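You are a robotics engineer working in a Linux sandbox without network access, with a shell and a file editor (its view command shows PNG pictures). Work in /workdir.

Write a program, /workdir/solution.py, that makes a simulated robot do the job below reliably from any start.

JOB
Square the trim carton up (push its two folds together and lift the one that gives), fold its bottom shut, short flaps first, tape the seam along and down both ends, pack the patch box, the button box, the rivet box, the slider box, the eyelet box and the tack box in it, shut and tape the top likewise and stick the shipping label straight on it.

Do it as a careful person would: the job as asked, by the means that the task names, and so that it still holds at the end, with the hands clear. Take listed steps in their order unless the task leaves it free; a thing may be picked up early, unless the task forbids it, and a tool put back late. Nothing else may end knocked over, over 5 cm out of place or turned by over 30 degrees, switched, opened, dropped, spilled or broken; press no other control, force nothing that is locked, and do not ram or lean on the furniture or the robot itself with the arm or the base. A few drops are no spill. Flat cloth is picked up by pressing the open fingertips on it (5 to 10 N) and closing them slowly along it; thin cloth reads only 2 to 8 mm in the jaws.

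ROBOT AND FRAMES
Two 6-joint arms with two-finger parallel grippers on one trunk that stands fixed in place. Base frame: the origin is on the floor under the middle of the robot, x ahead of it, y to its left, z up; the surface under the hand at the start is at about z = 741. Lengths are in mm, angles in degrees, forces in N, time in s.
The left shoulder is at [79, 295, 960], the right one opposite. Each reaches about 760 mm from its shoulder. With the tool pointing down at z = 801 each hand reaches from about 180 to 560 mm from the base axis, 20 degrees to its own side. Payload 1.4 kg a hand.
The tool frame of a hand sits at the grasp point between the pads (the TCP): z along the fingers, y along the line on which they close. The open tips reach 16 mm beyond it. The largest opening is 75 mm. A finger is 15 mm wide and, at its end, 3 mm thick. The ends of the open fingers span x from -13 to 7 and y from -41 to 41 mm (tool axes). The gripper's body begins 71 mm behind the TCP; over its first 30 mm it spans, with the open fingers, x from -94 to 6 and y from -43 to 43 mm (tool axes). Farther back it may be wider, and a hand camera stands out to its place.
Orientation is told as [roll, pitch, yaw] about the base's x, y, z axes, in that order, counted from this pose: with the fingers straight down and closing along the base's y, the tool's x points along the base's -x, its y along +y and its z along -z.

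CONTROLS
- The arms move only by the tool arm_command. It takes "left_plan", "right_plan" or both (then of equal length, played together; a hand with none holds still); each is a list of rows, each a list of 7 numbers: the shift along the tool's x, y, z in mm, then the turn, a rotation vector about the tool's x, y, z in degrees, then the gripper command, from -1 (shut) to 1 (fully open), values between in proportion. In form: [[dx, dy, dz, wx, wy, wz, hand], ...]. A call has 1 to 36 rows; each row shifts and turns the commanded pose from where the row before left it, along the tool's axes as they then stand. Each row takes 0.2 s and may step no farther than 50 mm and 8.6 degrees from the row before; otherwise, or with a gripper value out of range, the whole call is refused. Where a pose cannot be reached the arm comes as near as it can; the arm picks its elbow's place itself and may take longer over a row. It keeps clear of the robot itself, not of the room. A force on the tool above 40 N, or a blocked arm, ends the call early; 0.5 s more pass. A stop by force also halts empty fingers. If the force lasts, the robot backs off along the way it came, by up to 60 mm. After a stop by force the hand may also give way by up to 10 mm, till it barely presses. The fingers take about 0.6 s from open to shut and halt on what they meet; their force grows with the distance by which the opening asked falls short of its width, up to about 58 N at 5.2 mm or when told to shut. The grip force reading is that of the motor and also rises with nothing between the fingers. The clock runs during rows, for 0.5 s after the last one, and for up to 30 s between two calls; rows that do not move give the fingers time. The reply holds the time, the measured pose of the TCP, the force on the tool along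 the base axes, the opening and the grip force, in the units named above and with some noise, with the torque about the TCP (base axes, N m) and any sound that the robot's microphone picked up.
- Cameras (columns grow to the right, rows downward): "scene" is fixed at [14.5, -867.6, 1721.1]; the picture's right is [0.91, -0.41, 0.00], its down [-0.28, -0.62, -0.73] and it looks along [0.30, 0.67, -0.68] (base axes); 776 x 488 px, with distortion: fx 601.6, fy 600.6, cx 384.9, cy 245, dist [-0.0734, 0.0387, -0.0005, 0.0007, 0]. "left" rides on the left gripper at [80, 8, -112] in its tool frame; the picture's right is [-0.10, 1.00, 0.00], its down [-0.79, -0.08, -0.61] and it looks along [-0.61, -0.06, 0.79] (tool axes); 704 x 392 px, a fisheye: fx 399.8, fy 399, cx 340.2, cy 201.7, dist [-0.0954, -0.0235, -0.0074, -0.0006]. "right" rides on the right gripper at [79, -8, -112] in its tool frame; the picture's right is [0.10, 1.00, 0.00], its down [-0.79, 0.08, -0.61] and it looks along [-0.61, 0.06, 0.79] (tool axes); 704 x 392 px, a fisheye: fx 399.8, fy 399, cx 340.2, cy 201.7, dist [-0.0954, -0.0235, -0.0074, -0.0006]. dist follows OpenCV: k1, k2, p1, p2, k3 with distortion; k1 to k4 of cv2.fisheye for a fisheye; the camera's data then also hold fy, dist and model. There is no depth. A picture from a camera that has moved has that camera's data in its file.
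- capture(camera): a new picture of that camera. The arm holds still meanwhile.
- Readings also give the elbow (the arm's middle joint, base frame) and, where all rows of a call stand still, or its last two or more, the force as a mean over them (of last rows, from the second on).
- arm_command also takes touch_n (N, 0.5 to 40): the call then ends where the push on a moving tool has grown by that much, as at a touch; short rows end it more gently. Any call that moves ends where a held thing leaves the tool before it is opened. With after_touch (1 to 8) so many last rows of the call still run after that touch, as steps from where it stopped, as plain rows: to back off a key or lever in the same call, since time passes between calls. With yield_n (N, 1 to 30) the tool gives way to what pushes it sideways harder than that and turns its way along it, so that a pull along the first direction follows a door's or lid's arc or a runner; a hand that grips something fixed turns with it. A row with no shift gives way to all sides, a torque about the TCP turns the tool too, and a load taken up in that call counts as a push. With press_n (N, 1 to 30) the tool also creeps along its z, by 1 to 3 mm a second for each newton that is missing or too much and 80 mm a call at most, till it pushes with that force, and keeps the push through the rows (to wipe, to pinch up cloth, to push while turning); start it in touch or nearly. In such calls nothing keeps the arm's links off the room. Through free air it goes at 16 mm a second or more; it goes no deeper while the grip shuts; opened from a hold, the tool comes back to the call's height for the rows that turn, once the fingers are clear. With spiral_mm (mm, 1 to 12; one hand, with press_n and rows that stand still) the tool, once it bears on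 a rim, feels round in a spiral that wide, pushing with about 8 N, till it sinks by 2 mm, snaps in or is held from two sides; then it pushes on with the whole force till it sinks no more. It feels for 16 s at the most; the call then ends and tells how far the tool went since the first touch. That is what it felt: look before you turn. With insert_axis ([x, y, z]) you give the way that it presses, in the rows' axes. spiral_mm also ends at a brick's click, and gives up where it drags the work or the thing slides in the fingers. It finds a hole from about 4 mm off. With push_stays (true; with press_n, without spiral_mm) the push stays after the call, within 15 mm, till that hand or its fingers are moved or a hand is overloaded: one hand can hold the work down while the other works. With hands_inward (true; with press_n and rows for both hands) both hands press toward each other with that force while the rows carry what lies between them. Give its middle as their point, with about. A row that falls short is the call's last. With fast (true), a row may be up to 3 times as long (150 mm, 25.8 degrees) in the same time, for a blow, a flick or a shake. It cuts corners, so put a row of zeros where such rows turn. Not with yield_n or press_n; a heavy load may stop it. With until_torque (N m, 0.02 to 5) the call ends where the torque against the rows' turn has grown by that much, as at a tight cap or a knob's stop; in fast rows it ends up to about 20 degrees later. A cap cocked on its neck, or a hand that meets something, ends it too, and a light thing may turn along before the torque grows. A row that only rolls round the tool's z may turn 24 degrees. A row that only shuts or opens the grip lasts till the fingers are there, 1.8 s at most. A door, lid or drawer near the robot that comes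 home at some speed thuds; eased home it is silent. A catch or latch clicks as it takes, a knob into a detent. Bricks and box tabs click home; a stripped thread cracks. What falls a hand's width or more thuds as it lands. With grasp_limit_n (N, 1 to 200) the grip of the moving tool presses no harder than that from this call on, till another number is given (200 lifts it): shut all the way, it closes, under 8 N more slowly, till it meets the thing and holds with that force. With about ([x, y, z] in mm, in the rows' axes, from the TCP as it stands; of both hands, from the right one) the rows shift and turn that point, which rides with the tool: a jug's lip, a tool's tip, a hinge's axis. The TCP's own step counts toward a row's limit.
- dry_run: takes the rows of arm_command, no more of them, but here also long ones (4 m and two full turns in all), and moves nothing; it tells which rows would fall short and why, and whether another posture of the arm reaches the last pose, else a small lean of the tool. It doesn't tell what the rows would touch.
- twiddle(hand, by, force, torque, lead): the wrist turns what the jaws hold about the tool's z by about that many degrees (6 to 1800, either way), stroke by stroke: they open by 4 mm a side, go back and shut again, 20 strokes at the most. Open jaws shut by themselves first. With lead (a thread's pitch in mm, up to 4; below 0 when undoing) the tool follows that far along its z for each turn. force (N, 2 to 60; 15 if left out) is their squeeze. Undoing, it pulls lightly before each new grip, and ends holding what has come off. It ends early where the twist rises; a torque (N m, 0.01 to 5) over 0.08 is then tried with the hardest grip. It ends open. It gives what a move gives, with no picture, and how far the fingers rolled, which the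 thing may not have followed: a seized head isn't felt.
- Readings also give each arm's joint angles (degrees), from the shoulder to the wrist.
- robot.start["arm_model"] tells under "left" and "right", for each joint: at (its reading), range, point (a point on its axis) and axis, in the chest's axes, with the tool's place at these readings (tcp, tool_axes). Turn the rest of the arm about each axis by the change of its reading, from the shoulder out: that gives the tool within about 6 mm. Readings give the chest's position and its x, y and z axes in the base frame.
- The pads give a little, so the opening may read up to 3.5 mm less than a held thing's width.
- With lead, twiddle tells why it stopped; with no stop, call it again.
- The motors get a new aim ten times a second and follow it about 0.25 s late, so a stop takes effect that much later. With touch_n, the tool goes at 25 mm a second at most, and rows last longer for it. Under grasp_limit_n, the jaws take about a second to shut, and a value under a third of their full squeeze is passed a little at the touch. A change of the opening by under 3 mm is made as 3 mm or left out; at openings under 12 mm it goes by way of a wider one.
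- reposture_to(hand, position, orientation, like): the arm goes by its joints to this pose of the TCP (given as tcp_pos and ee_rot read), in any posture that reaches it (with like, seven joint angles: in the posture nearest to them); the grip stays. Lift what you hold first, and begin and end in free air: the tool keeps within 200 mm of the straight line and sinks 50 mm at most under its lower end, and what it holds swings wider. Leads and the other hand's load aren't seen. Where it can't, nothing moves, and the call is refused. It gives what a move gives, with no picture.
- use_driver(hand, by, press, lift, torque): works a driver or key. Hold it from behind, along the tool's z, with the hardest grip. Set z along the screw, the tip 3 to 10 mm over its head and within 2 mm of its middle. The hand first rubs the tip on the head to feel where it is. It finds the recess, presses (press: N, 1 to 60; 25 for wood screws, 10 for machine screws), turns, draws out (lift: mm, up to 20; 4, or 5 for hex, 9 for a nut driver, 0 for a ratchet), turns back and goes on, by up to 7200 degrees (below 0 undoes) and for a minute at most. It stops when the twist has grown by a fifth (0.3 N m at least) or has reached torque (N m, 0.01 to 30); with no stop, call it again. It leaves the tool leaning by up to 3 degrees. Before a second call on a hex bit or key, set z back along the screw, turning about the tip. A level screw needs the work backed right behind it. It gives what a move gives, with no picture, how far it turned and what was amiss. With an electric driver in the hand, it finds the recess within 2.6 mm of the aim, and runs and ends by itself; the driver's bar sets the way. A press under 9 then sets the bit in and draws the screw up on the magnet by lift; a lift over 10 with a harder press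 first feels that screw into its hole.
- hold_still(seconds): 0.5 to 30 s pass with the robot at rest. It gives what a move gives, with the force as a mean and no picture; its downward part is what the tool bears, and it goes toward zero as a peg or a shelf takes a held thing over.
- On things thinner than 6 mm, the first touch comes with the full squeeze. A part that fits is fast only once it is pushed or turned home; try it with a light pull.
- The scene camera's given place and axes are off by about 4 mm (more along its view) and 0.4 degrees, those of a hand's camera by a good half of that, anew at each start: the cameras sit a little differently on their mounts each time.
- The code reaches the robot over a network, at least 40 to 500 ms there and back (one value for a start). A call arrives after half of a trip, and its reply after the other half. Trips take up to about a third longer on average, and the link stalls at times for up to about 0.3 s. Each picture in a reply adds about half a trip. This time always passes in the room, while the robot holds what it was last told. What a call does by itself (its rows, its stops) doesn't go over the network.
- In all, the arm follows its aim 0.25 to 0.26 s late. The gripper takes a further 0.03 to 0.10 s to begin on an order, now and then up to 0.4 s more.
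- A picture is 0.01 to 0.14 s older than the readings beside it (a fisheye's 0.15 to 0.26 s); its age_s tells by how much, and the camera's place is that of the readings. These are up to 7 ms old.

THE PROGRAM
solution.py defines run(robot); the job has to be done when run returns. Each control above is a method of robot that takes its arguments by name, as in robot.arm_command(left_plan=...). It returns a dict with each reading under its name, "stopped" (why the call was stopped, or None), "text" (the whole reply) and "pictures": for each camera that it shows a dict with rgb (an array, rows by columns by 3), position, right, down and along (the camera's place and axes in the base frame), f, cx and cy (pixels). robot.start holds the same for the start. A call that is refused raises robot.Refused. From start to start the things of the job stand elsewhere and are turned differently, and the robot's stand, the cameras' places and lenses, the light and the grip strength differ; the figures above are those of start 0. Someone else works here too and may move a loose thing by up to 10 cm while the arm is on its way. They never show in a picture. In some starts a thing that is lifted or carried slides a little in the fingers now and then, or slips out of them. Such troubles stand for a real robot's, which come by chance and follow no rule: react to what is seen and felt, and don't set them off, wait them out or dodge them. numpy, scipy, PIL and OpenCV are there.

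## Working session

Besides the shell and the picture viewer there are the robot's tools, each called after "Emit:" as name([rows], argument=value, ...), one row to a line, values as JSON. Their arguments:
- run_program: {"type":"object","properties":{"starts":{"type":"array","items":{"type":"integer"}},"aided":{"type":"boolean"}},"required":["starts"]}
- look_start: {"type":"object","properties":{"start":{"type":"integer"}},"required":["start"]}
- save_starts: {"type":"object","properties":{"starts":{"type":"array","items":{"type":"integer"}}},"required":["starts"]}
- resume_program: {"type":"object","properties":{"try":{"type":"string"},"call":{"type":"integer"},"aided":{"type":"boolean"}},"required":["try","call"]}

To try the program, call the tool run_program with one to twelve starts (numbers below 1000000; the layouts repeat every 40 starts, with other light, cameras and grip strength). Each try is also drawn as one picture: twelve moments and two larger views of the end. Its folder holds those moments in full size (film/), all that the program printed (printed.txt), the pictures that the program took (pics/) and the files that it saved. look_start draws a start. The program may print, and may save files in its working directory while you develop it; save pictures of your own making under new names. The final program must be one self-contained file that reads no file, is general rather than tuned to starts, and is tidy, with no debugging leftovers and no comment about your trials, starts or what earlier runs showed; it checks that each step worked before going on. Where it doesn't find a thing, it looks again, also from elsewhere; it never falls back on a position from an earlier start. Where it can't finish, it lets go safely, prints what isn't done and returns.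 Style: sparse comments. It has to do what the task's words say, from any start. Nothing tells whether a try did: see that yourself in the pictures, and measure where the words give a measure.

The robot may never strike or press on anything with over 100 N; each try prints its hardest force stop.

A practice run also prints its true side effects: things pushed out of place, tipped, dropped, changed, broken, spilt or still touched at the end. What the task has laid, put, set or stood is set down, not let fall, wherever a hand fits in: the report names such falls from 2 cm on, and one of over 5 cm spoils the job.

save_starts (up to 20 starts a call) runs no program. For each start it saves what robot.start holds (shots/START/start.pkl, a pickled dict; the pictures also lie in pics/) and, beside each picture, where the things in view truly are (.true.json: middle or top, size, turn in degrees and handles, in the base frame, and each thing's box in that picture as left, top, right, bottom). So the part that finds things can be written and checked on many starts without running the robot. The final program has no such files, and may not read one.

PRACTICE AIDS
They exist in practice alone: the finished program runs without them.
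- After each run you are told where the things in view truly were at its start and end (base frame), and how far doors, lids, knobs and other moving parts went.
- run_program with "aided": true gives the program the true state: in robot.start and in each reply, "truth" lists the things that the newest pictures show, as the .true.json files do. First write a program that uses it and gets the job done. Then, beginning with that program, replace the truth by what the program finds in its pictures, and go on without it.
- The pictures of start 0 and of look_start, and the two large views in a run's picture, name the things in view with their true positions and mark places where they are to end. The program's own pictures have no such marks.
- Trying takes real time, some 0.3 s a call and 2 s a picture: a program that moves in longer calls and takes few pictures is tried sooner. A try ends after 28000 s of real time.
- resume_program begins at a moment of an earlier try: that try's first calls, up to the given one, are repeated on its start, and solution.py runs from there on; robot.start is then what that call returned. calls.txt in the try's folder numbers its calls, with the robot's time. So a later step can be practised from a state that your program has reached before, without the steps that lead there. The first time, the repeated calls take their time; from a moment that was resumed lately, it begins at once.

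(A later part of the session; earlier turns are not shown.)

Emit:
run_program(starts=[102,120,121,123,124,125,126,127,130,131], aided=true)

```text
start 102: the program ran to its end; ended at 1813 s after 957 calls; force stops 0; side effects: none; picture: runs/107_start102/film.png
truly, at the start (base frame, mm): trim carton middle [351.0, 40.0, 743.0], turned -108.0 degrees; patch box middle [509.0, 376.0, 758.0], turned -151.0 degrees; trim carton inside top [309.0, 54.0, 829.0], turned -108.0 degrees; button box middle [219.0, 426.0, 757.0], turned -101.0 degrees; rivet box middle [273.0, 282.0, 755.0], turned -153.0 degrees; slider box middle [375.0, 470.0, 755.0], turned 63.0 degrees; eyelet box middle [475.0, 259.0, 754.0], turned -130.0 degrees; tack box middle [391.0, 335.0, 754.0], turned -129.0 degrees; shipping label middle [442.0, -306.0, 815.0], turned -90.0 degrees; trim carton front bottom flap middle [262.0, 69.0, 743.0], turned to 0.0 degrees (shut 90.0, open 0.0); trim carton left bottom flap middle [276.0, 101.0, 750.0], turned to 0.0 degrees (shut 90.0, open 0.0); trim carton left wall middle [362.0, 74.0, 750.0], turned to 2.0 degrees (shut 90.0, open 0.0); trim carton back bottom flap middle [210.0, -93.0, 753.0], turned to 0.0 degrees (shut 90.0, open 0.0); trim carton back wall middle [299.0, -122.0, 753.0], turned to 178.0 degrees (shut 90.0, open 0.0); trim carton right bottom flap middle [203.0, -128.0, 746.0], turned to -0.0 degrees (shut 90.0, open 0.0); trim carton right wall middle [288.0, -155.0, 746.0], turned to 2.0 degrees (shut 90.0, open 0.0)
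truly, at the end (base frame, mm): trim carton middle [505.0, -19.0, 793.0], turned -105.0 degrees; shipping label middle [442.0, -305.0, 813.0], turned -87.0 degrees; trim carton right top flap middle [398.0, -76.0, 836.0], turned to 95.2 degrees (shut 90.0, open 0.0); trim carton back top flap middle [377.0, 7.0, 844.0], turned to 90.3 degrees (shut 90.0, open 0.0); trim carton left top flap middle [441.0, 75.0, 837.0], turned to 93.7 degrees (shut 90.0, open 0.0); trim carton front top flap middle [463.0, -8.0, 844.0], turned to 90.1 degrees (shut 90.0, open 0.0); trim carton right wall middle [389.0, -118.0, 793.0], turned to 87.7 degrees (shut 90.0, open 0.0); trim carton back wall middle [335.0, 18.0, 793.0], turned to 92.3 degrees (shut 90.0, open 0.0); trim carton left wall middle [450.0, 118.0, 793.0], turned to 87.7 degrees (shut 90.0, open 0.0); trim carton right bottom flap middle [398.0, -76.0, 749.0], turned to 93.2 degrees (shut 90.0, open 0.0); label feeder middle [503.0, -306.0, 777.0], turned -90.0 degrees; carton leaflet middle [735.0, 37.0, 873.0], turned -79.0 degrees
truly, parts that move: trim carton front bottom flap turns from 90 (shut) to 0 (open) degrees: 0 at the start, -1.7 to 90.5 on the way, 90 at the end; trim carton left bottom flap turns from 90 (shut) to 0 (open) degrees: 0 at the start, 0 to 164 on the way, 91.9 at the end; trim carton left wall turns from 90 (shut) to 0 (open) degrees: 2 at the start, 2 to 135 on the way, 87.7 at the end; trim carton back bottom flap turns from 90 (shut) to 0 (open) degrees: 0 at the start, 0 to 90.5 on the way, 90 at the end; trim carton back wall turns from 90 (shut) to 0 (open) degrees: 178 at the start, 45 to 178 on the way, 92.3 at the end; trim carton right bottom flap turns from 90 (shut) to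 0 (open) degrees: -0 at the start, -0 to 161 on the way, 93.2 at the end; trim carton right wall turns from 90 (shut) to 0 (open) degrees: 2 at the start, 2 to 135 on the way, 87.7 at the end; trim carton back top flap turns from 90 (shut) to 0 (open) degrees: 0 at the start, -0.9 to 90.4 on the way, 90.3 at the end

start 120: the program ran to its end; ended at 1475 s after 732 calls; force stops 0; side effects: none; picture: runs/107_start120/film.png
truly, at the start (base frame, mm): trim carton middle [466.0, -51.0, 743.0], turned -84.0 degrees; patch box middle [420.0, 376.0, 758.0], turned -73.0 degrees; trim carton inside top [422.0, -55.0, 829.0], turned -84.0 degrees; button box middle [430.0, 225.0, 757.0], turned -72.0 degrees; rivet box middle [296.0, 271.0, 755.0], turned 54.0 degrees; slider box middle [338.0, 183.0, 755.0], turned -52.0 degrees; eyelet box middle [531.0, 209.0, 754.0], turned -103.0 degrees; tack box middle [624.0, 232.0, 754.0], turned -42.0 degrees; shipping label middle [613.0, -339.0, 815.0], turned -113.0 degrees; trim carton left bottom flap middle [373.0, -25.0, 750.0], turned to 0.0 degrees (shut 90.0, open 0.0); trim carton front bottom flap middle [373.0, -60.0, 743.0], turned to 0.0 degrees (shut 90.0, open 0.0); trim carton left wall middle [463.0, -16.0, 750.0], turned to 2.0 degrees (shut 90.0, open 0.0); trim carton back bottom flap middle [391.0, -229.0, 753.0], turned to 0.0 degrees (shut 90.0, open 0.0); trim carton right bottom flap middle [398.0, -264.0, 746.0], turned to -0.0 degrees (shut 90.0, open 0.0); trim carton back wall middle [484.0, -219.0, 753.0], turned to 178.0 degrees (shut 90.0, open 0.0); trim carton left top flap middle [552.0, -6.0, 750.0], turned to 0.0 degrees (shut 90.0, open 0.0)
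truly, at the end (base frame, mm): trim carton middle [504.0, -15.0, 793.0], turned -103.0 degrees; shipping label middle [374.0, 15.0, 847.0], turned -12.0 degrees; trim carton right top flap middle [400.0, -76.0, 836.0], turned to 95.9 degrees (shut 90.0, open 0.0); trim carton back top flap middle [375.0, 7.0, 844.0], turned to 90.3 degrees (shut 90.0, open 0.0); trim carton left top flap middle [437.0, 77.0, 836.0], turned to 95.1 degrees (shut 90.0, open 0.0); trim carton right wall middle [392.0, -118.0, 793.0], turned to 87.7 degrees (shut 90.0, open 0.0); trim carton back wall middle [333.0, 17.0, 793.0], turned to 92.3 degrees (shut 90.0, open 0.0); trim carton front top flap middle [462.0, -6.0, 844.0], turned to 90.3 degrees (shut 90.0, open 0.0); trim carton left wall middle [445.0, 120.0, 793.0], turned to 87.7 degrees (shut 90.0, open 0.0); trim carton front bottom flap middle [462.0, -6.0, 743.0], turned to 90.0 degrees (shut 90.0, open 0.0)
truly, parts that move: trim carton left bottom flap turns from 90 (shut) to 0 (open) degrees: 0 at the start, 0 to 162.3 on the way, 91.6 at the end; trim carton front bottom flap turns from 90 (shut) to 0 (open) degrees: 0 at the start, -1.1 to 90.4 on the way, 90 at the end; trim carton left wall turns from 90 (shut) to 0 (open) degrees: 2 at the start, 2 to 135 on the way, 87.7 at the end; trim carton back bottom flap turns from 90 (shut) to 0 (open) degrees: 0 at the start, 0 to 90.5 on the way, 90 at the end; trim carton right bottom flap turns from 90 (shut) to 0 (open) degrees: -0 at the start, -0 to 160.8 on the way, 89.7 at the end; trim carton back wall turns from 90 (shut) to 0 (open) degrees: 178 at the start, 45 to 178 on the way, 92.3 at the end; trim carton left top flap turns from 90 (shut) to 0 (open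) degrees: 0 at the start, 0 to 163.7 on the way, 95.1 at the end; trim carton right wall turns from 90 (shut) to 0 (open) degrees: 2 at the start, 2 to 135 on the way, 87.7 at the end

start 121: the program ran to its end; ended at 1357 s after 716 calls; force stops 0; side effects: none; picture: runs/107_start121/film.png
truly, at the start (base frame, mm): trim carton middle [342.0, -19.0, 743.0], turned -97.0 degrees; patch box middle [456.0, 438.0, 758.0], turned -52.0 degrees; trim carton inside top [298.0, -14.0, 829.0], turned -97.0 degrees; button box middle [512.0, 243.0, 757.0], turned -115.0 degrees; rivet box middle [247.0, 388.0, 755.0], turned -45.0 degrees; slider box middle [533.0, 341.0, 755.0], turned -175.0 degrees; eyelet box middle [378.0, 281.0, 754.0], turned -123.0 degrees; tack box middle [584.0, -9.0, 754.0], turned 135.0 degrees; shipping label middle [567.0, -272.0, 815.0], turned -91.0 degrees; trim carton front bottom flap middle [249.0, -8.0, 743.0], turned to 0.0 degrees (shut 90.0, open 0.0); trim carton left bottom flap middle [257.0, 26.0, 750.0], turned to 0.0 degrees (shut 90.0, open 0.0); trim carton left wall middle [347.0, 16.0, 750.0], turned to 2.0 degrees (shut 90.0, open 0.0); trim carton back bottom flap middle [229.0, -177.0, 753.0], turned to 0.0 degrees (shut 90.0, open 0.0); trim carton back wall middle [322.0, -188.0, 753.0], turned to 178.0 degrees (shut 90.0, open 0.0); trim carton front top flap middle [436.0, -30.0, 743.0], turned to 0.0 degrees (shut 90.0, open 0.0); trim carton left top flap middle [436.0, 5.0, 750.0], turned to 0.0 degrees (shut 90.0, open 0.0)
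truly, at the end (base frame, mm): trim carton middle [507.0, -18.0, 793.0], turned -104.0 degrees; shipping label middle [380.0, 13.0, 846.0], turned -13.0 degrees; trim carton right top flap middle [402.0, -77.0, 836.0], turned to 96.2 degrees (shut 90.0, open 0.0); trim carton back top flap middle [379.0, 6.0, 844.0], turned to 90.3 degrees (shut 90.0, open 0.0); trim carton left top flap middle [442.0, 75.0, 838.0], turned to 93.3 degrees (shut 90.0, open 0.0); trim carton right wall middle [393.0, -119.0, 793.0], turned to 87.7 degrees (shut 90.0, open 0.0); trim carton back wall middle [337.0, 16.0, 793.0], turned to 92.3 degrees (shut 90.0, open 0.0); trim carton front top flap middle [465.0, -8.0, 844.0], turned to 90.2 degrees (shut 90.0, open 0.0); trim carton left wall middle [450.0, 118.0, 793.0], turned to 87.7 degrees (shut 90.0, open 0.0)
truly, parts that move: trim carton front bottom flap turns from 90 (shut) to 0 (open) degrees: 0 at the start, -0.6 to 90.4 on the way, 90 at the end; trim carton left bottom flap turns from 90 (shut) to 0 (open) degrees: 0 at the start, 0 to 164.2 on the way, 90.9 at the end; trim carton left wall turns from 90 (shut) to 0 (open) degrees: 2 at the start, 2 to 135 on the way, 87.7 at the end; trim carton back bottom flap turns from 90 (shut) to 0 (open) degrees: 0 at the start, 0 to 90.5 on the way, 90 at the end; trim carton back wall turns from 90 (shut) to 0 (open) degrees: 178 at the start, 45 to 178 on the way, 92.3 at the end; trim carton front top flap turns from 90 (shut) to 0 (open) degrees: 0 at the start, 0 to 90.4 on the way, 90.2 at the end; trim carton left top flap turns from 90 (shut) to 0 (open) degrees: 0 at the start, 0 to 161.9 on the way, 93.3 at the end; trim carton back top flap turns from 90 (shut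) to 0 (open) degrees: 0 at the start, -0.5 to 90.5 on the way, 90.3 at the end

start 123: the program ran to its end; ended at 1335 s after 695 calls; force stops 0; side effects: none; picture: runs/107_start123/film.png
truly, at the start (base frame, mm): trim carton middle [462.0, -82.0, 743.0], turned -87.0 degrees; patch box middle [710.0, 221.0, 758.0], turned -60.0 degrees; trim carton inside top [417.0, -84.0, 829.0], turned -87.0 degrees; button box middle [416.0, 364.0, 757.0], turned 39.0 degrees; rivet box middle [369.0, 121.0, 755.0], turned -10.0 degrees; slider box middle [369.0, 206.0, 755.0], turned -163.0 degrees; eyelet box middle [551.0, 203.0, 754.0], turned 8.0 degrees; tack box middle [584.0, 285.0, 754.0], turned -96.0 degrees; shipping label middle [643.0, -463.0, 815.0], turned -63.0 degrees; trim carton left bottom flap middle [370.0, -52.0, 750.0], turned to 0.0 degrees (shut 90.0, open 0.0); trim carton front bottom flap middle [368.0, -87.0, 743.0], turned to 0.0 degrees (shut 90.0, open 0.0); trim carton left wall middle [460.0, -47.0, 750.0], turned to 2.0 degrees (shut 90.0, open 0.0); trim carton back bottom flap middle [377.0, -257.0, 753.0], turned to 0.0 degrees (shut 90.0, open 0.0); trim carton right bottom flap middle [383.0, -291.0, 746.0], turned to -0.0 degrees (shut 90.0, open 0.0); trim carton back wall middle [471.0, -252.0, 753.0], turned to 178.0 degrees (shut 90.0, open 0.0); trim carton left top flap middle [550.0, -42.0, 750.0], turned to 0.0 degrees (shut 90.0, open 0.0)
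truly, at the end (base frame, mm): trim carton middle [505.0, -18.0, 793.0], turned -104.0 degrees; shipping label middle [372.0, 11.0, 846.0], turned -12.0 degrees; trim carton right top flap middle [399.0, -76.0, 835.0], turned to 96.4 degrees (shut 90.0, open 0.0); trim carton back top flap middle [377.0, 8.0, 844.0], turned to 90.3 degrees (shut 90.0, open 0.0); trim carton left top flap middle [441.0, 76.0, 838.0], turned to 92.8 degrees (shut 90.0, open 0.0); trim carton right wall middle [390.0, -118.0, 793.0], turned to 87.7 degrees (shut 90.0, open 0.0); trim carton back wall middle [336.0, 18.0, 793.0], turned to 92.3 degrees (shut 90.0, open 0.0); trim carton left wall middle [451.0, 118.0, 793.0], turned to 87.7 degrees (shut 90.0, open 0.0); trim carton front top flap middle [463.0, -8.0, 844.0], turned to 90.2 degrees (shut 90.0, open 0.0); trim carton front bottom flap middle [463.0, -8.0, 743.0], turned to 90.0 degrees (shut 90.0, open 0.0)
truly, parts that move: trim carton left bottom flap turns from 90 (shut) to 0 (open) degrees: 0 at the start, 0 to 161 on the way, 89.7 at the end; trim carton front bottom flap turns from 90 (shut) to 0 (open) degrees: 0 at the start, -0.5 to 90.4 on the way, 90 at the end; trim carton left wall turns from 90 (shut) to 0 (open) degrees: 2 at the start, 2 to 135 on the way, 87.7 at the end; trim carton back bottom flap turns from 90 (shut) to 0 (open) degrees: 0 at the start, 0 to 90.5 on the way, 90 at the end; trim carton right bottom flap turns from 90 (shut) to 0 (open) degrees: -0 at the start, -0 to 161.4 on the way, 94.2 at the end; trim carton back wall turns from 90 (shut) to 0 (open) degrees: 178 at the start, 45 to 178 on the way, 92.3 at the end; trim carton left top flap turns from 90 (shut) to 0 (open)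 degrees: 0 at the start, 0 to 160.6 on the way, 92.8 at the end; trim carton front top flap turns from 90 (shut) to 0 (open) degrees: 0 at the start, 0 to 90.3 on the way, 90.2 at the end

start 124: the program ran to its end; ended at 1382 s after 716 calls; force stops 0; side effects: none; picture: runs/107_start124/film.png
truly, at the start (base frame, mm): trim carton middle [383.0, -156.0, 743.0], turned -87.0 degrees; patch box middle [352.0, 107.0, 758.0], turned -91.0 degrees; trim carton inside top [339.0, -159.0, 829.0], turned -87.0 degrees; button box middle [420.0, 200.0, 757.0], turned 48.0 degrees; rivet box middle [263.0, 120.0, 755.0], turned 94.0 degrees; slider box middle [604.0, 83.0, 755.0], turned -53.0 degrees; eyelet box middle [646.0, 258.0, 754.0], turned -143.0 degrees; tack box middle [450.0, 108.0, 754.0], turned 40.0 degrees; shipping label middle [528.0, -514.0, 815.0], turned -80.0 degrees; trim carton left wall middle [381.0, -121.0, 750.0], turned to 2.0 degrees (shut 90.0, open 0.0); trim carton front bottom flap middle [289.0, -161.0, 743.0], turned to 0.0 degrees (shut 90.0, open 0.0); trim carton left bottom flap middle [292.0, -126.0, 750.0], turned to 0.0 degrees (shut 90.0, open 0.0); trim carton back wall middle [391.0, -326.0, 753.0], turned to 178.0 degrees (shut 90.0, open 0.0); trim carton back bottom flap middle [298.0, -331.0, 753.0], turned to 0.0 degrees (shut 90.0, open 0.0); trim carton left top flap middle [471.0, -117.0, 750.0], turned to 0.0 degrees (shut 90.0, open 0.0); trim carton front top flap middle [477.0, -152.0, 743.0], turned to 0.0 degrees (shut 90.0, open 0.0)
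truly, at the end (base frame, mm): trim carton middle [503.0, -17.0, 793.0], turned -105.0 degrees; shipping label middle [372.0, 10.0, 846.0], turned -13.0 degrees; trim carton right top flap middle [396.0, -75.0, 835.0], turned to 96.7 degrees (shut 90.0, open 0.0); trim carton back top flap middle [375.0, 9.0, 844.0], turned to 90.3 degrees (shut 90.0, open 0.0); trim carton left top flap middle [439.0, 77.0, 837.0], turned to 93.7 degrees (shut 90.0, open 0.0); trim carton right wall middle [387.0, -116.0, 793.0], turned to 87.7 degrees (shut 90.0, open 0.0); trim carton back wall middle [333.0, 20.0, 793.0], turned to 92.3 degrees (shut 90.0, open 0.0); trim carton front top flap middle [461.0, -6.0, 844.0], turned to 90.3 degrees (shut 90.0, open 0.0); trim carton left wall middle [449.0, 119.0, 793.0], turned to 87.7 degrees (shut 90.0, open 0.0); trim carton front bottom flap middle [461.0, -6.0, 743.0], turned to 90.0 degrees (shut 90.0, open 0.0)
truly, parts that move: trim carton left wall turns from 90 (shut) to 0 (open) degrees: 2 at the start, 2 to 135 on the way, 87.7 at the end; trim carton front bottom flap turns from 90 (shut) to 0 (open) degrees: 0 at the start, -1.1 to 90.4 on the way, 90 at the end; trim carton left bottom flap turns from 90 (shut) to 0 (open) degrees: 0 at the start, 0 to 161.7 on the way, 89.9 at the end; trim carton back wall turns from 90 (shut) to 0 (open) degrees: 178 at the start, 45 to 178 on the way, 92.3 at the end; trim carton back bottom flap turns from 90 (shut) to 0 (open) degrees: 0 at the start, 0 to 90.5 on the way, 90 at the end; trim carton left top flap turns from 90 (shut) to 0 (open) degrees: 0 at the start, 0 to 162.5 on the way, 93.7 at the end; trim carton front top flap turns from 90 (shut) to 0 (open) degrees: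 0 at the start, 0 to 90.4 on the way, 90.3 at the end; trim carton back top flap turns from 90 (shut) to 0 (open) degrees: 0 at the start, -1.7 to 90.5 on the way, 90.3 at the end

start 125: the program ran to its end; ended at 1507 s after 796 calls; force stops 0; side effects: none; picture: runs/107_start125/film.png
truly, at the start (base frame, mm): trim carton middle [466.0, 71.0, 743.0], turned -88.0 degrees; patch box middle [614.0, 432.0, 758.0], turned -42.0 degrees; trim carton inside top [421.0, 69.0, 829.0], turned -88.0 degrees; button box middle [502.0, 502.0, 757.0], turned -113.0 degrees; rivet box middle [321.0, 325.0, 755.0], turned 88.0 degrees; slider box middle [412.0, 406.0, 755.0], turned 147.0 degrees; eyelet box middle [521.0, 358.0, 754.0], turned -137.0 degrees; tack box middle [708.0, 171.0, 754.0], turned 140.0 degrees; shipping label middle [582.0, -309.0, 815.0], turned -83.0 degrees; trim carton front bottom flap middle [372.0, 68.0, 743.0], turned to 0.0 degrees (shut 90.0, open 0.0); trim carton back bottom flap middle [378.0, -102.0, 753.0], turned to 0.0 degrees (shut 90.0, open 0.0); trim carton left bottom flap middle [375.0, 103.0, 750.0], turned to 0.0 degrees (shut 90.0, open 0.0); trim carton back wall middle [472.0, -99.0, 753.0], turned to 178.0 degrees (shut 90.0, open 0.0); trim carton left wall middle [465.0, 106.0, 750.0], turned to 2.0 degrees (shut 90.0, open 0.0); trim carton front top flap middle [560.0, 74.0, 743.0], turned to 0.0 degrees (shut 90.0, open 0.0); trim carton left top flap middle [555.0, 109.0, 750.0], turned to 0.0 degrees (shut 90.0, open 0.0)
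truly, at the end (base frame, mm): trim carton middle [505.0, -19.0, 793.0], turned -104.0 degrees; shipping label middle [375.0, 7.0, 847.0], turned -13.0 degrees; trim carton right top flap middle [399.0, -78.0, 836.0], turned to 95.7 degrees (shut 90.0, open 0.0); trim carton back top flap middle [377.0, 6.0, 844.0], turned to 90.3 degrees (shut 90.0, open 0.0); trim carton right wall middle [391.0, -120.0, 793.0], turned to 87.7 degrees (shut 90.0, open 0.0); trim carton left top flap middle [440.0, 75.0, 836.0], turned to 95.4 degrees (shut 90.0, open 0.0); trim carton front top flap middle [463.0, -9.0, 844.0], turned to 90.3 degrees (shut 90.0, open 0.0); trim carton back wall middle [335.0, 16.0, 793.0], turned to 92.3 degrees (shut 90.0, open 0.0); trim carton left wall middle [449.0, 117.0, 793.0], turned to 87.7 degrees (shut 90.0, open 0.0)
truly, parts that move: trim carton front bottom flap turns from 90 (shut) to 0 (open) degrees: 0 at the start, -0.4 to 90.4 on the way, 90 at the end; trim carton back bottom flap turns from 90 (shut) to 0 (open) degrees: 0 at the start, 0 to 90.5 on the way, 90 at the end; trim carton left bottom flap turns from 90 (shut) to 0 (open) degrees: 0 at the start, 0 to 165.1 on the way, 92 at the end; trim carton back wall turns from 90 (shut) to 0 (open) degrees: 178 at the start, 45 to 178 on the way, 92.3 at the end; trim carton left wall turns from 90 (shut) to 0 (open) degrees: 2 at the start, 2 to 135 on the way, 87.7 at the end; trim carton front top flap turns from 90 (shut) to 0 (open) degrees: 0 at the start, 0 to 90.4 on the way, 90.3 at the end; trim carton left top flap turns from 90 (shut) to 0 (open) degrees: 0 at the start, 0 to 164.7 on the way, 95.4 at the end; trim carton back top flap turns from 90 (shut)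 to 0 (open) degrees: 0 at the start, -1 to 90.5 on the way, 90.3 at the end

start 126: the program ran to its end; ended at 1344 s after 707 calls; force stops 0; side effects: none; picture: runs/107_start126/film.png
truly, at the start (base frame, mm): trim carton middle [462.0, -83.0, 743.0], turned -113.0 degrees; patch box middle [575.0, 169.0, 758.0], turned 164.0 degrees; trim carton inside top [421.0, -66.0, 829.0], turned -113.0 degrees; button box middle [389.0, 138.0, 757.0], turned 0.0 degrees; rivet box middle [449.0, 224.0, 755.0], turned -52.0 degrees; slider box middle [294.0, 305.0, 755.0], turned 178.0 degrees; eyelet box middle [591.0, 302.0, 754.0], turned 178.0 degrees; tack box middle [679.0, 185.0, 754.0], turned 3.0 degrees; shipping label middle [523.0, -462.0, 815.0], turned -88.0 degrees; trim carton back bottom flap middle [309.0, -203.0, 753.0], turned to 0.0 degrees (shut 90.0, open 0.0); trim carton front bottom flap middle [376.0, -47.0, 743.0], turned to 0.0 degrees (shut 90.0, open 0.0); trim carton right bottom flap middle [299.0, -237.0, 746.0], turned to -0.0 degrees (shut 90.0, open 0.0); trim carton left bottom flap middle [393.0, -16.0, 750.0], turned to 0.0 degrees (shut 90.0, open 0.0); trim carton back wall middle [396.0, -240.0, 753.0], turned to 178.0 degrees (shut 90.0, open 0.0); trim carton right wall middle [382.0, -272.0, 746.0], turned to 2.0 degrees (shut 90.0, open 0.0); trim carton left wall middle [476.0, -51.0, 750.0], turned to 2.0 degrees (shut 90.0, open 0.0)
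truly, at the end (base frame, mm): trim carton middle [505.0, -16.0, 793.0], turned -104.0 degrees; shipping label middle [381.0, 15.0, 846.0], turned -11.0 degrees; trim carton right top flap middle [399.0, -75.0, 835.0], turned to 96.2 degrees (shut 90.0, open 0.0); trim carton back top flap middle [377.0, 9.0, 844.0], turned to 90.3 degrees (shut 90.0, open 0.0); trim carton right wall middle [391.0, -117.0, 793.0], turned to 87.7 degrees (shut 90.0, open 0.0); trim carton left top flap middle [440.0, 78.0, 838.0], turned to 92.6 degrees (shut 90.0, open 0.0); trim carton back wall middle [335.0, 19.0, 793.0], turned to 92.3 degrees (shut 90.0, open 0.0); trim carton front top flap middle [463.0, -6.0, 844.0], turned to 90.2 degrees (shut 90.0, open 0.0); trim carton left wall middle [448.0, 120.0, 793.0], turned to 87.7 degrees (shut 90.0, open 0.0); trim carton front bottom flap middle [463.0, -6.0, 743.0], turned to 90.0 degrees (shut 90.0, open 0.0)
truly, parts that move: trim carton back bottom flap turns from 90 (shut) to 0 (open) degrees: 0 at the start, -2.2 to 90.5 on the way, 90 at the end; trim carton front bottom flap turns from 90 (shut) to 0 (open) degrees: 0 at the start, -1 to 90.5 on the way, 90 at the end; trim carton right bottom flap turns from 90 (shut) to 0 (open) degrees: -0 at the start, -0 to 160.3 on the way, 93.4 at the end; trim carton left bottom flap turns from 90 (shut) to 0 (open) degrees: 0 at the start, 0 to 168.2 on the way, 94.3 at the end; trim carton back wall turns from 90 (shut) to 0 (open) degrees: 178 at the start, 45 to 178 on the way, 92.3 at the end; trim carton right wall turns from 90 (shut) to 0 (open) degrees: 2 at the start, 2 to 135 on the way, 87.7 at the end; trim carton left wall turns from 90 (shut) to 0 (open)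 degrees: 2 at the start, 2 to 135 on the way, 87.7 at the end; trim carton left top flap turns from 90 (shut) to 0 (open) degrees: 0 at the start, 0 to 160.5 on the way, 92.6 at the end

start 127: the program ran to its end; ended at 1477 s after 720 calls; force stops 0; side effects: none; picture: runs/107_start127/film.png
truly, at the start (base frame, mm): trim carton middle [406.0, -35.0, 743.0], turned -93.0 degrees; patch box middle [633.0, 15.0, 759.0], turned -124.0 degrees; trim carton inside top [361.0, -33.0, 829.0], turned -93.0 degrees; button box middle [359.0, 185.0, 757.0], turned 148.0 degrees; rivet box middle [633.0, 206.0, 755.0], turned -108.0 degrees; slider box middle [594.0, 301.0, 755.0], turned -48.0 degrees; eyelet box middle [635.0, -131.0, 754.0], turned 81.0 degrees; tack box middle [361.0, 346.0, 754.0], turned 72.0 degrees; shipping label middle [516.0, -414.0, 815.0], turned -85.0 degrees; trim carton back bottom flap middle [305.0, -200.0, 753.0], turned to 0.0 degrees (shut 90.0, open 0.0); trim carton right bottom flap middle [307.0, -235.0, 746.0], turned to -0.0 degrees (shut 90.0, open 0.0); trim carton back wall middle [398.0, -204.0, 753.0], turned to 178.0 degrees (shut 90.0, open 0.0); trim carton front bottom flap middle [312.0, -30.0, 743.0], turned to 0.0 degrees (shut 90.0, open 0.0); trim carton left bottom flap middle [318.0, 5.0, 750.0], turned to 0.0 degrees (shut 90.0, open 0.0); trim carton right wall middle [397.0, -240.0, 746.0], turned to 2.0 degrees (shut 90.0, open 0.0); trim carton left wall middle [408.0, 1.0, 750.0], turned to 2.0 degrees (shut 90.0, open 0.0)
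truly, at the end (base frame, mm): trim carton middle [503.0, -15.0, 793.0], turned -104.0 degrees; shipping label middle [376.0, 14.0, 846.0], turned -14.0 degrees; trim carton right top flap middle [397.0, -74.0, 835.0], turned to 96.7 degrees (shut 90.0, open 0.0); trim carton back top flap middle [375.0, 10.0, 844.0], turned to 90.3 degrees (shut 90.0, open 0.0); trim carton left top flap middle [439.0, 79.0, 836.0], turned to 95.5 degrees (shut 90.0, open 0.0); trim carton right wall middle [388.0, -116.0, 793.0], turned to 87.7 degrees (shut 90.0, open 0.0); trim carton back wall middle [333.0, 21.0, 793.0], turned to 92.3 degrees (shut 90.0, open 0.0); trim carton left wall middle [448.0, 121.0, 793.0], turned to 87.7 degrees (shut 90.0, open 0.0); trim carton front top flap middle [461.0, -5.0, 844.0], turned to 90.3 degrees (shut 90.0, open 0.0); trim carton front bottom flap middle [461.0, -5.0, 743.0], turned to 90.0 degrees (shut 90.0, open 0.0)
truly, parts that move: trim carton back bottom flap turns from 90 (shut) to 0 (open) degrees: 0 at the start, 0 to 90.4 on the way, 90 at the end; trim carton right bottom flap turns from 90 (shut) to 0 (open) degrees: -0 at the start, -0 to 160.5 on the way, 93.8 at the end; trim carton back wall turns from 90 (shut) to 0 (open) degrees: 178 at the start, 45 to 178 on the way, 92.3 at the end; trim carton front bottom flap turns from 90 (shut) to 0 (open) degrees: 0 at the start, -0.2 to 90.4 on the way, 90 at the end; trim carton left bottom flap turns from 90 (shut) to 0 (open) degrees: 0 at the start, 0 to 163.5 on the way, 91.9 at the end; trim carton right wall turns from 90 (shut) to 0 (open) degrees: 2 at the start, 2 to 135 on the way, 87.7 at the end; trim carton left wall turns from 90 (shut) to 0 (open)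 degrees: 2 at the start, 2 to 135 on the way, 87.7 at the end; trim carton front top flap turns from 90 (shut) to 0 (open) degrees: 0 at the start, 0 to 90.4 on the way, 90.3 at the end

start 130: the program ran to its end; ended at 1502 s after 751 calls; force stops 0; side effects: none; picture: runs/107_start130/film.png
truly, at the start (base frame, mm): trim carton middle [455.0, -32.0, 743.0], turned -99.0 degrees; patch box middle [311.0, 314.0, 758.0], turned -26.0 degrees; trim carton inside top [411.0, -25.0, 829.0], turned -99.0 degrees; button box middle [631.0, 198.0, 757.0], turned -42.0 degrees; rivet box middle [488.0, 338.0, 755.0], turned -135.0 degrees; slider box middle [515.0, 255.0, 755.0], turned 17.0 degrees; eyelet box middle [321.0, 188.0, 754.0], turned 6.0 degrees; tack box middle [406.0, 292.0, 754.0], turned -110.0 degrees; shipping label middle [529.0, -416.0, 815.0], turned -82.0 degrees; trim carton front bottom flap middle [362.0, -17.0, 743.0], turned to 0.0 degrees (shut 90.0, open 0.0); trim carton left bottom flap middle [372.0, 17.0, 750.0], turned to 0.0 degrees (shut 90.0, open 0.0); trim carton back bottom flap middle [336.0, -185.0, 753.0], turned to 0.0 degrees (shut 90.0, open 0.0); trim carton right bottom flap middle [335.0, -221.0, 746.0], turned to -0.0 degrees (shut 90.0, open 0.0); trim carton left wall middle [460.0, 3.0, 750.0], turned to 2.0 degrees (shut 90.0, open 0.0); trim carton back wall middle [429.0, -200.0, 753.0], turned to 178.0 degrees (shut 90.0, open 0.0); trim carton right wall middle [423.0, -235.0, 746.0], turned to 2.0 degrees (shut 90.0, open 0.0)
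truly, at the end (base frame, mm): trim carton middle [504.0, -17.0, 793.0], turned -104.0 degrees; shipping label middle [374.0, 12.0, 846.0], turned -13.0 degrees; trim carton right top flap middle [398.0, -75.0, 836.0], turned to 95.8 degrees (shut 90.0, open 0.0); trim carton back top flap middle [376.0, 9.0, 844.0], turned to 90.3 degrees (shut 90.0, open 0.0); trim carton left top flap middle [440.0, 77.0, 836.0], turned to 94.9 degrees (shut 90.0, open 0.0); trim carton right wall middle [389.0, -117.0, 793.0], turned to 87.7 degrees (shut 90.0, open 0.0); trim carton back wall middle [334.0, 19.0, 793.0], turned to 92.3 degrees (shut 90.0, open 0.0); trim carton front top flap middle [462.0, -7.0, 844.0], turned to 90.3 degrees (shut 90.0, open 0.0); trim carton left wall middle [449.0, 119.0, 793.0], turned to 87.7 degrees (shut 90.0, open 0.0)
truly, parts that move: trim carton front bottom flap turns from 90 (shut) to 0 (open) degrees: 0 at the start, -0.9 to 90.5 on the way, 90 at the end; trim carton left bottom flap turns from 90 (shut) to 0 (open) degrees: 0 at the start, 0 to 170.9 on the way, 95.9 at the end; trim carton back bottom flap turns from 90 (shut) to 0 (open) degrees: 0 at the start, 0 to 90.5 on the way, 90 at the end; trim carton right bottom flap turns from 90 (shut) to 0 (open) degrees: -0 at the start, -0 to 159.6 on the way, 93.3 at the end; trim carton left wall turns from 90 (shut) to 0 (open) degrees: 2 at the start, 2 to 135 on the way, 87.7 at the end; trim carton back wall turns from 90 (shut) to 0 (open) degrees: 178 at the start, 45 to 178 on the way, 92.3 at the end; trim carton right wall turns from 90 (shut) to 0 (open) degrees: 2 at the start, 2 to 135 on the way, 87.7 at the end; trim carton left top flap turns from 90 (shut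) to 0 (open) degrees: 0 at the start, 0 to 162.7 on the way, 94.9 at the end

start 131: the program ran to its end; ended at 1417 s after 706 calls; force stops 0; side effects: none; picture: runs/107_start131/film.png
truly, at the start (base frame, mm): trim carton middle [402.0, -32.0, 743.0], turned -105.0 degrees; patch box middle [488.0, 307.0, 758.0], turned -25.0 degrees; trim carton inside top [359.0, -20.0, 829.0], turned -105.0 degrees; button box middle [503.0, 174.0, 757.0], turned 166.0 degrees; rivet box middle [293.0, 221.0, 755.0], turned 5.0 degrees; slider box middle [390.0, 196.0, 755.0], turned 25.0 degrees; eyelet box middle [403.0, 330.0, 754.0], turned 102.0 degrees; tack box middle [289.0, 366.0, 754.0], turned 159.0 degrees; shipping label middle [449.0, -405.0, 815.0], turned -88.0 degrees; trim carton front bottom flap middle [312.0, -7.0, 743.0], turned to 0.0 degrees (shut 90.0, open 0.0); trim carton back bottom flap middle [268.0, -172.0, 753.0], turned to 0.0 degrees (shut 90.0, open 0.0); trim carton left bottom flap middle [324.0, 25.0, 750.0], turned to 0.0 degrees (shut 90.0, open 0.0); trim carton right bottom flap middle [262.0, -206.0, 746.0], turned to -0.0 degrees (shut 90.0, open 0.0); trim carton left wall middle [411.0, 2.0, 750.0], turned to 2.0 degrees (shut 90.0, open 0.0); trim carton back wall middle [358.0, -196.0, 753.0], turned to 178.0 degrees (shut 90.0, open 0.0); trim carton front top flap middle [493.0, -56.0, 743.0], turned to 0.0 degrees (shut 90.0, open 0.0)
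truly, at the end (base frame, mm): trim carton middle [506.0, -13.0, 793.0], turned -102.0 degrees; shipping label middle [375.0, 7.0, 846.0], turned -11.0 degrees; trim carton right top flap middle [403.0, -75.0, 836.0], turned to 96.0 degrees (shut 90.0, open 0.0); trim carton back top flap middle [377.0, 7.0, 844.0], turned to 90.3 degrees (shut 90.0, open 0.0); trim carton left top flap middle [438.0, 78.0, 837.0], turned to 94.0 degrees (shut 90.0, open 0.0); trim carton right wall middle [395.0, -118.0, 793.0], turned to 87.7 degrees (shut 90.0, open 0.0); trim carton back wall middle [335.0, 16.0, 793.0], turned to 92.3 degrees (shut 90.0, open 0.0); trim carton front top flap middle [464.0, -4.0, 844.0], turned to 90.2 degrees (shut 90.0, open 0.0); trim carton left wall middle [445.0, 121.0, 793.0], turned to 87.7 degrees (shut 90.0, open 0.0); trim carton front bottom flap middle [464.0, -4.0, 743.0], turned to 90.0 degrees (shut 90.0, open 0.0)
truly, parts that move: trim carton front bottom flap turns from 90 (shut) to 0 (open) degrees: 0 at the start, -1 to 90.5 on the way, 90 at the end; trim carton back bottom flap turns from 90 (shut) to 0 (open) degrees: 0 at the start, 0 to 90.5 on the way, 90 at the end; trim carton left bottom flap turns from 90 (shut) to 0 (open) degrees: 0 at the start, 0 to 167.7 on the way, 94.3 at the end; trim carton right bottom flap turns from 90 (shut) to 0 (open) degrees: -0 at the start, -0 to 160.4 on the way, 93.6 at the end; trim carton left wall turns from 90 (shut) to 0 (open) degrees: 2 at the start, 2 to 135 on the way, 87.7 at the end; trim carton back wall turns from 90 (shut) to 0 (open) degrees: 178 at the start, 45 to 178 on the way, 92.3 at the end; trim carton front top flap turns from 90 (shut) to 0 (open)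 degrees: 0 at the start, 0 to 90.4 on the way, 90.2 at the end; trim carton left top flap turns from 90 (shut) to 0 (open) degrees: 0 at the start, 0 to 160.5 on the way, 94 at the end
```

```bash
cd /workdir; N=8 ./sm.sh 107 | cut -c1-130; grep -a -H " roller " runs/107_*/log.txt | sed 's/runs.107_start//;s/.log.txt//;s/roller //;s/sup //' | tr '\n' '|'; echo; W=150 ./lg.sh 107 102 "== 18" | grep -av "watch\|clamp\|carry" | head -14
```

```text
-- 107_start102: == 18 put the tape gun back: call 725, t=1389 (real 22)
  SHORT #411 left  row 3 (row 3: the arm would meet the robot's body; short by 16.0 mm and 1.0 degrees)
#411 TROUBLE an arm was stopped pack>pick>grasp>reach>go>play:396
#471 TROUBLE the rivet box is not where it was pack>pick>grasp>see_box:2003
  KEY #687 heard rip, snap, rip
  KEY #688 heard snap, rip
#769 TROUBLE the label is not on the carton lay_label:2328
#803 TROUBLE the label is not on the carton lay_label:2328
#836 TROUBLE the label is not on the carton lay_label:2328
-- 107_start120: == 20 press the label down: call 726, t=1462 (real 53)
  STOP #72 stopped in row 10 (left hand): the held thing left the tool
#72 TROUBLE a held thing slipped out of the fingers make_room>clear_work_area>shift_one>travel>play:394
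-- 107_start121: == 20 press the label down: call 710, t=1346 (real 50)
  STOP #67 stopped in row 3 (left hand): the held thing left the tool
#67 TROUBLE a held thing slipped out of the fingers make_room>clear_work_area>shift_one>pick>go>play:394
-- 107_start123: == 20 press the label down: call 689, t=1324 (real 52)
  KEY #590 heard rip, snap, rip
  KEY #591 heard snap, rip
-- 107_start124: == 20 press the label down: call 710, t=1370 (real 59)
  KEY #613 heard rip, snap, rip
  KEY #614 heard snap, rip
-- 107_start125: == 20 press the label down: call 790, t=1495 (real 55)
  STOP #442 stopped in row 6 (left hand): the held thing left the tool
#442 TROUBLE a held thing slipped out of the fingers pack>put_in>travel>play:394
  STOP #498 stopped in row 1 (left hand): the held thing left the tool
#498 TROUBLE a held thing slipped out of the fingers pack>put_in>travel>play:394
-- 107_start126: == 20 press the label down: call 701, t=1332 (real 61)
  STOP #178 stopped in row 2 (right hand): the held thing left the tool
  STOP #506 stopped in row 3 (right hand): the held thing left the tool
  KEY #600 heard rip, snap, rip
-- 107_start127: == 20 press the label down: call 714, t=1464 (real 59)
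#35 TROUBLE the button box is not where it was make_room>clear_work_area>shift_one>pick>grasp>see_box:2003
  STOP #209 stopped in row 4 (right hand): the held thing left the tool
  KEY #615 heard rip, snap, rip
-- 107_start130: == 20 press the label down: call 745, t=1490 (real 59)
#82 TROUBLE the button box is not where it was make_room>clear_work_area>shift_one>pick>grasp>see_box:2003
  STOP #204 stopped in row 2 (right hand): the held thing left the tool
  STOP #449 stopped in row 2 (left hand): the held thing left the tool
#449 TROUBLE a held thing slipped out of the fingers pack>put_in>travel>play:394
-- 107_start131: == 20 press the label down: call 700, t=1404 (real 60)
#52 TROUBLE the slider box is not where it was make_room>clear_work_area>shift_one>pick>grasp>see_box:2003
  STOP #204 stopped in row 4 (right hand): the held thing left the tool
  STOP #506 stopped in row 1 (right hand): the held thing left the tool
  KEY #602 heard snap, rip, snap, rip
102:#279 0,-6,7 80|102:#661 0,-2,6 84|120:#284 0,0,5 94|120:#600 0,0,4 93|121:#268 0,-1,4 85|121:#582 0,1,3 81|123:#246 0,0,-2 83|123:#564 0,3,-1 84|124:#269 0,-1,6 84|124:#587 0,-1,4 86|125:#251 0,2,0 93|125:#666 0,2,2 91|126:#243 0,1,9 93|126:#574 0,1,9 91|127:#276 0,3,7 83|127:#589 0,1,6 85|130:#269 0,-2,7 83|130:#620 0,-2,7 85|131:#272 0,0,2 81|131:#575 0,0,7 80|
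== 18 put the tape gun back: call 725, t=1389 (real 22)
#744 label (0, 46) 445,-309,816 -179 e -3,3,1 1.2 tilt 0 sup 41,95,43
#760 label NONE sup 9,-100,97
#769 label NONE sup 8,-100,96
#769 TROUBLE the label is not on the carton lay_label:2328
#774 label NONE sup 5,-100,100
#777 label (0, 46) 450,-306,813 180 e -8,1,0 -3.3 tilt 45 sup 15,68,43
#794 label NONE sup 5,-100,88
#803 label NONE sup -1,-98,87
#803 TROUBLE the label is not on the carton lay_label:2328
#808 label NONE sup 5,-100,100
#811 label (0, 46) 449,-306,813 -180 e -7,1,0 -3.0 tilt 45 sup 12,68,45
#827 label NONE sup 7,-100,90
#836 label NONE sup 2,-100,88
```

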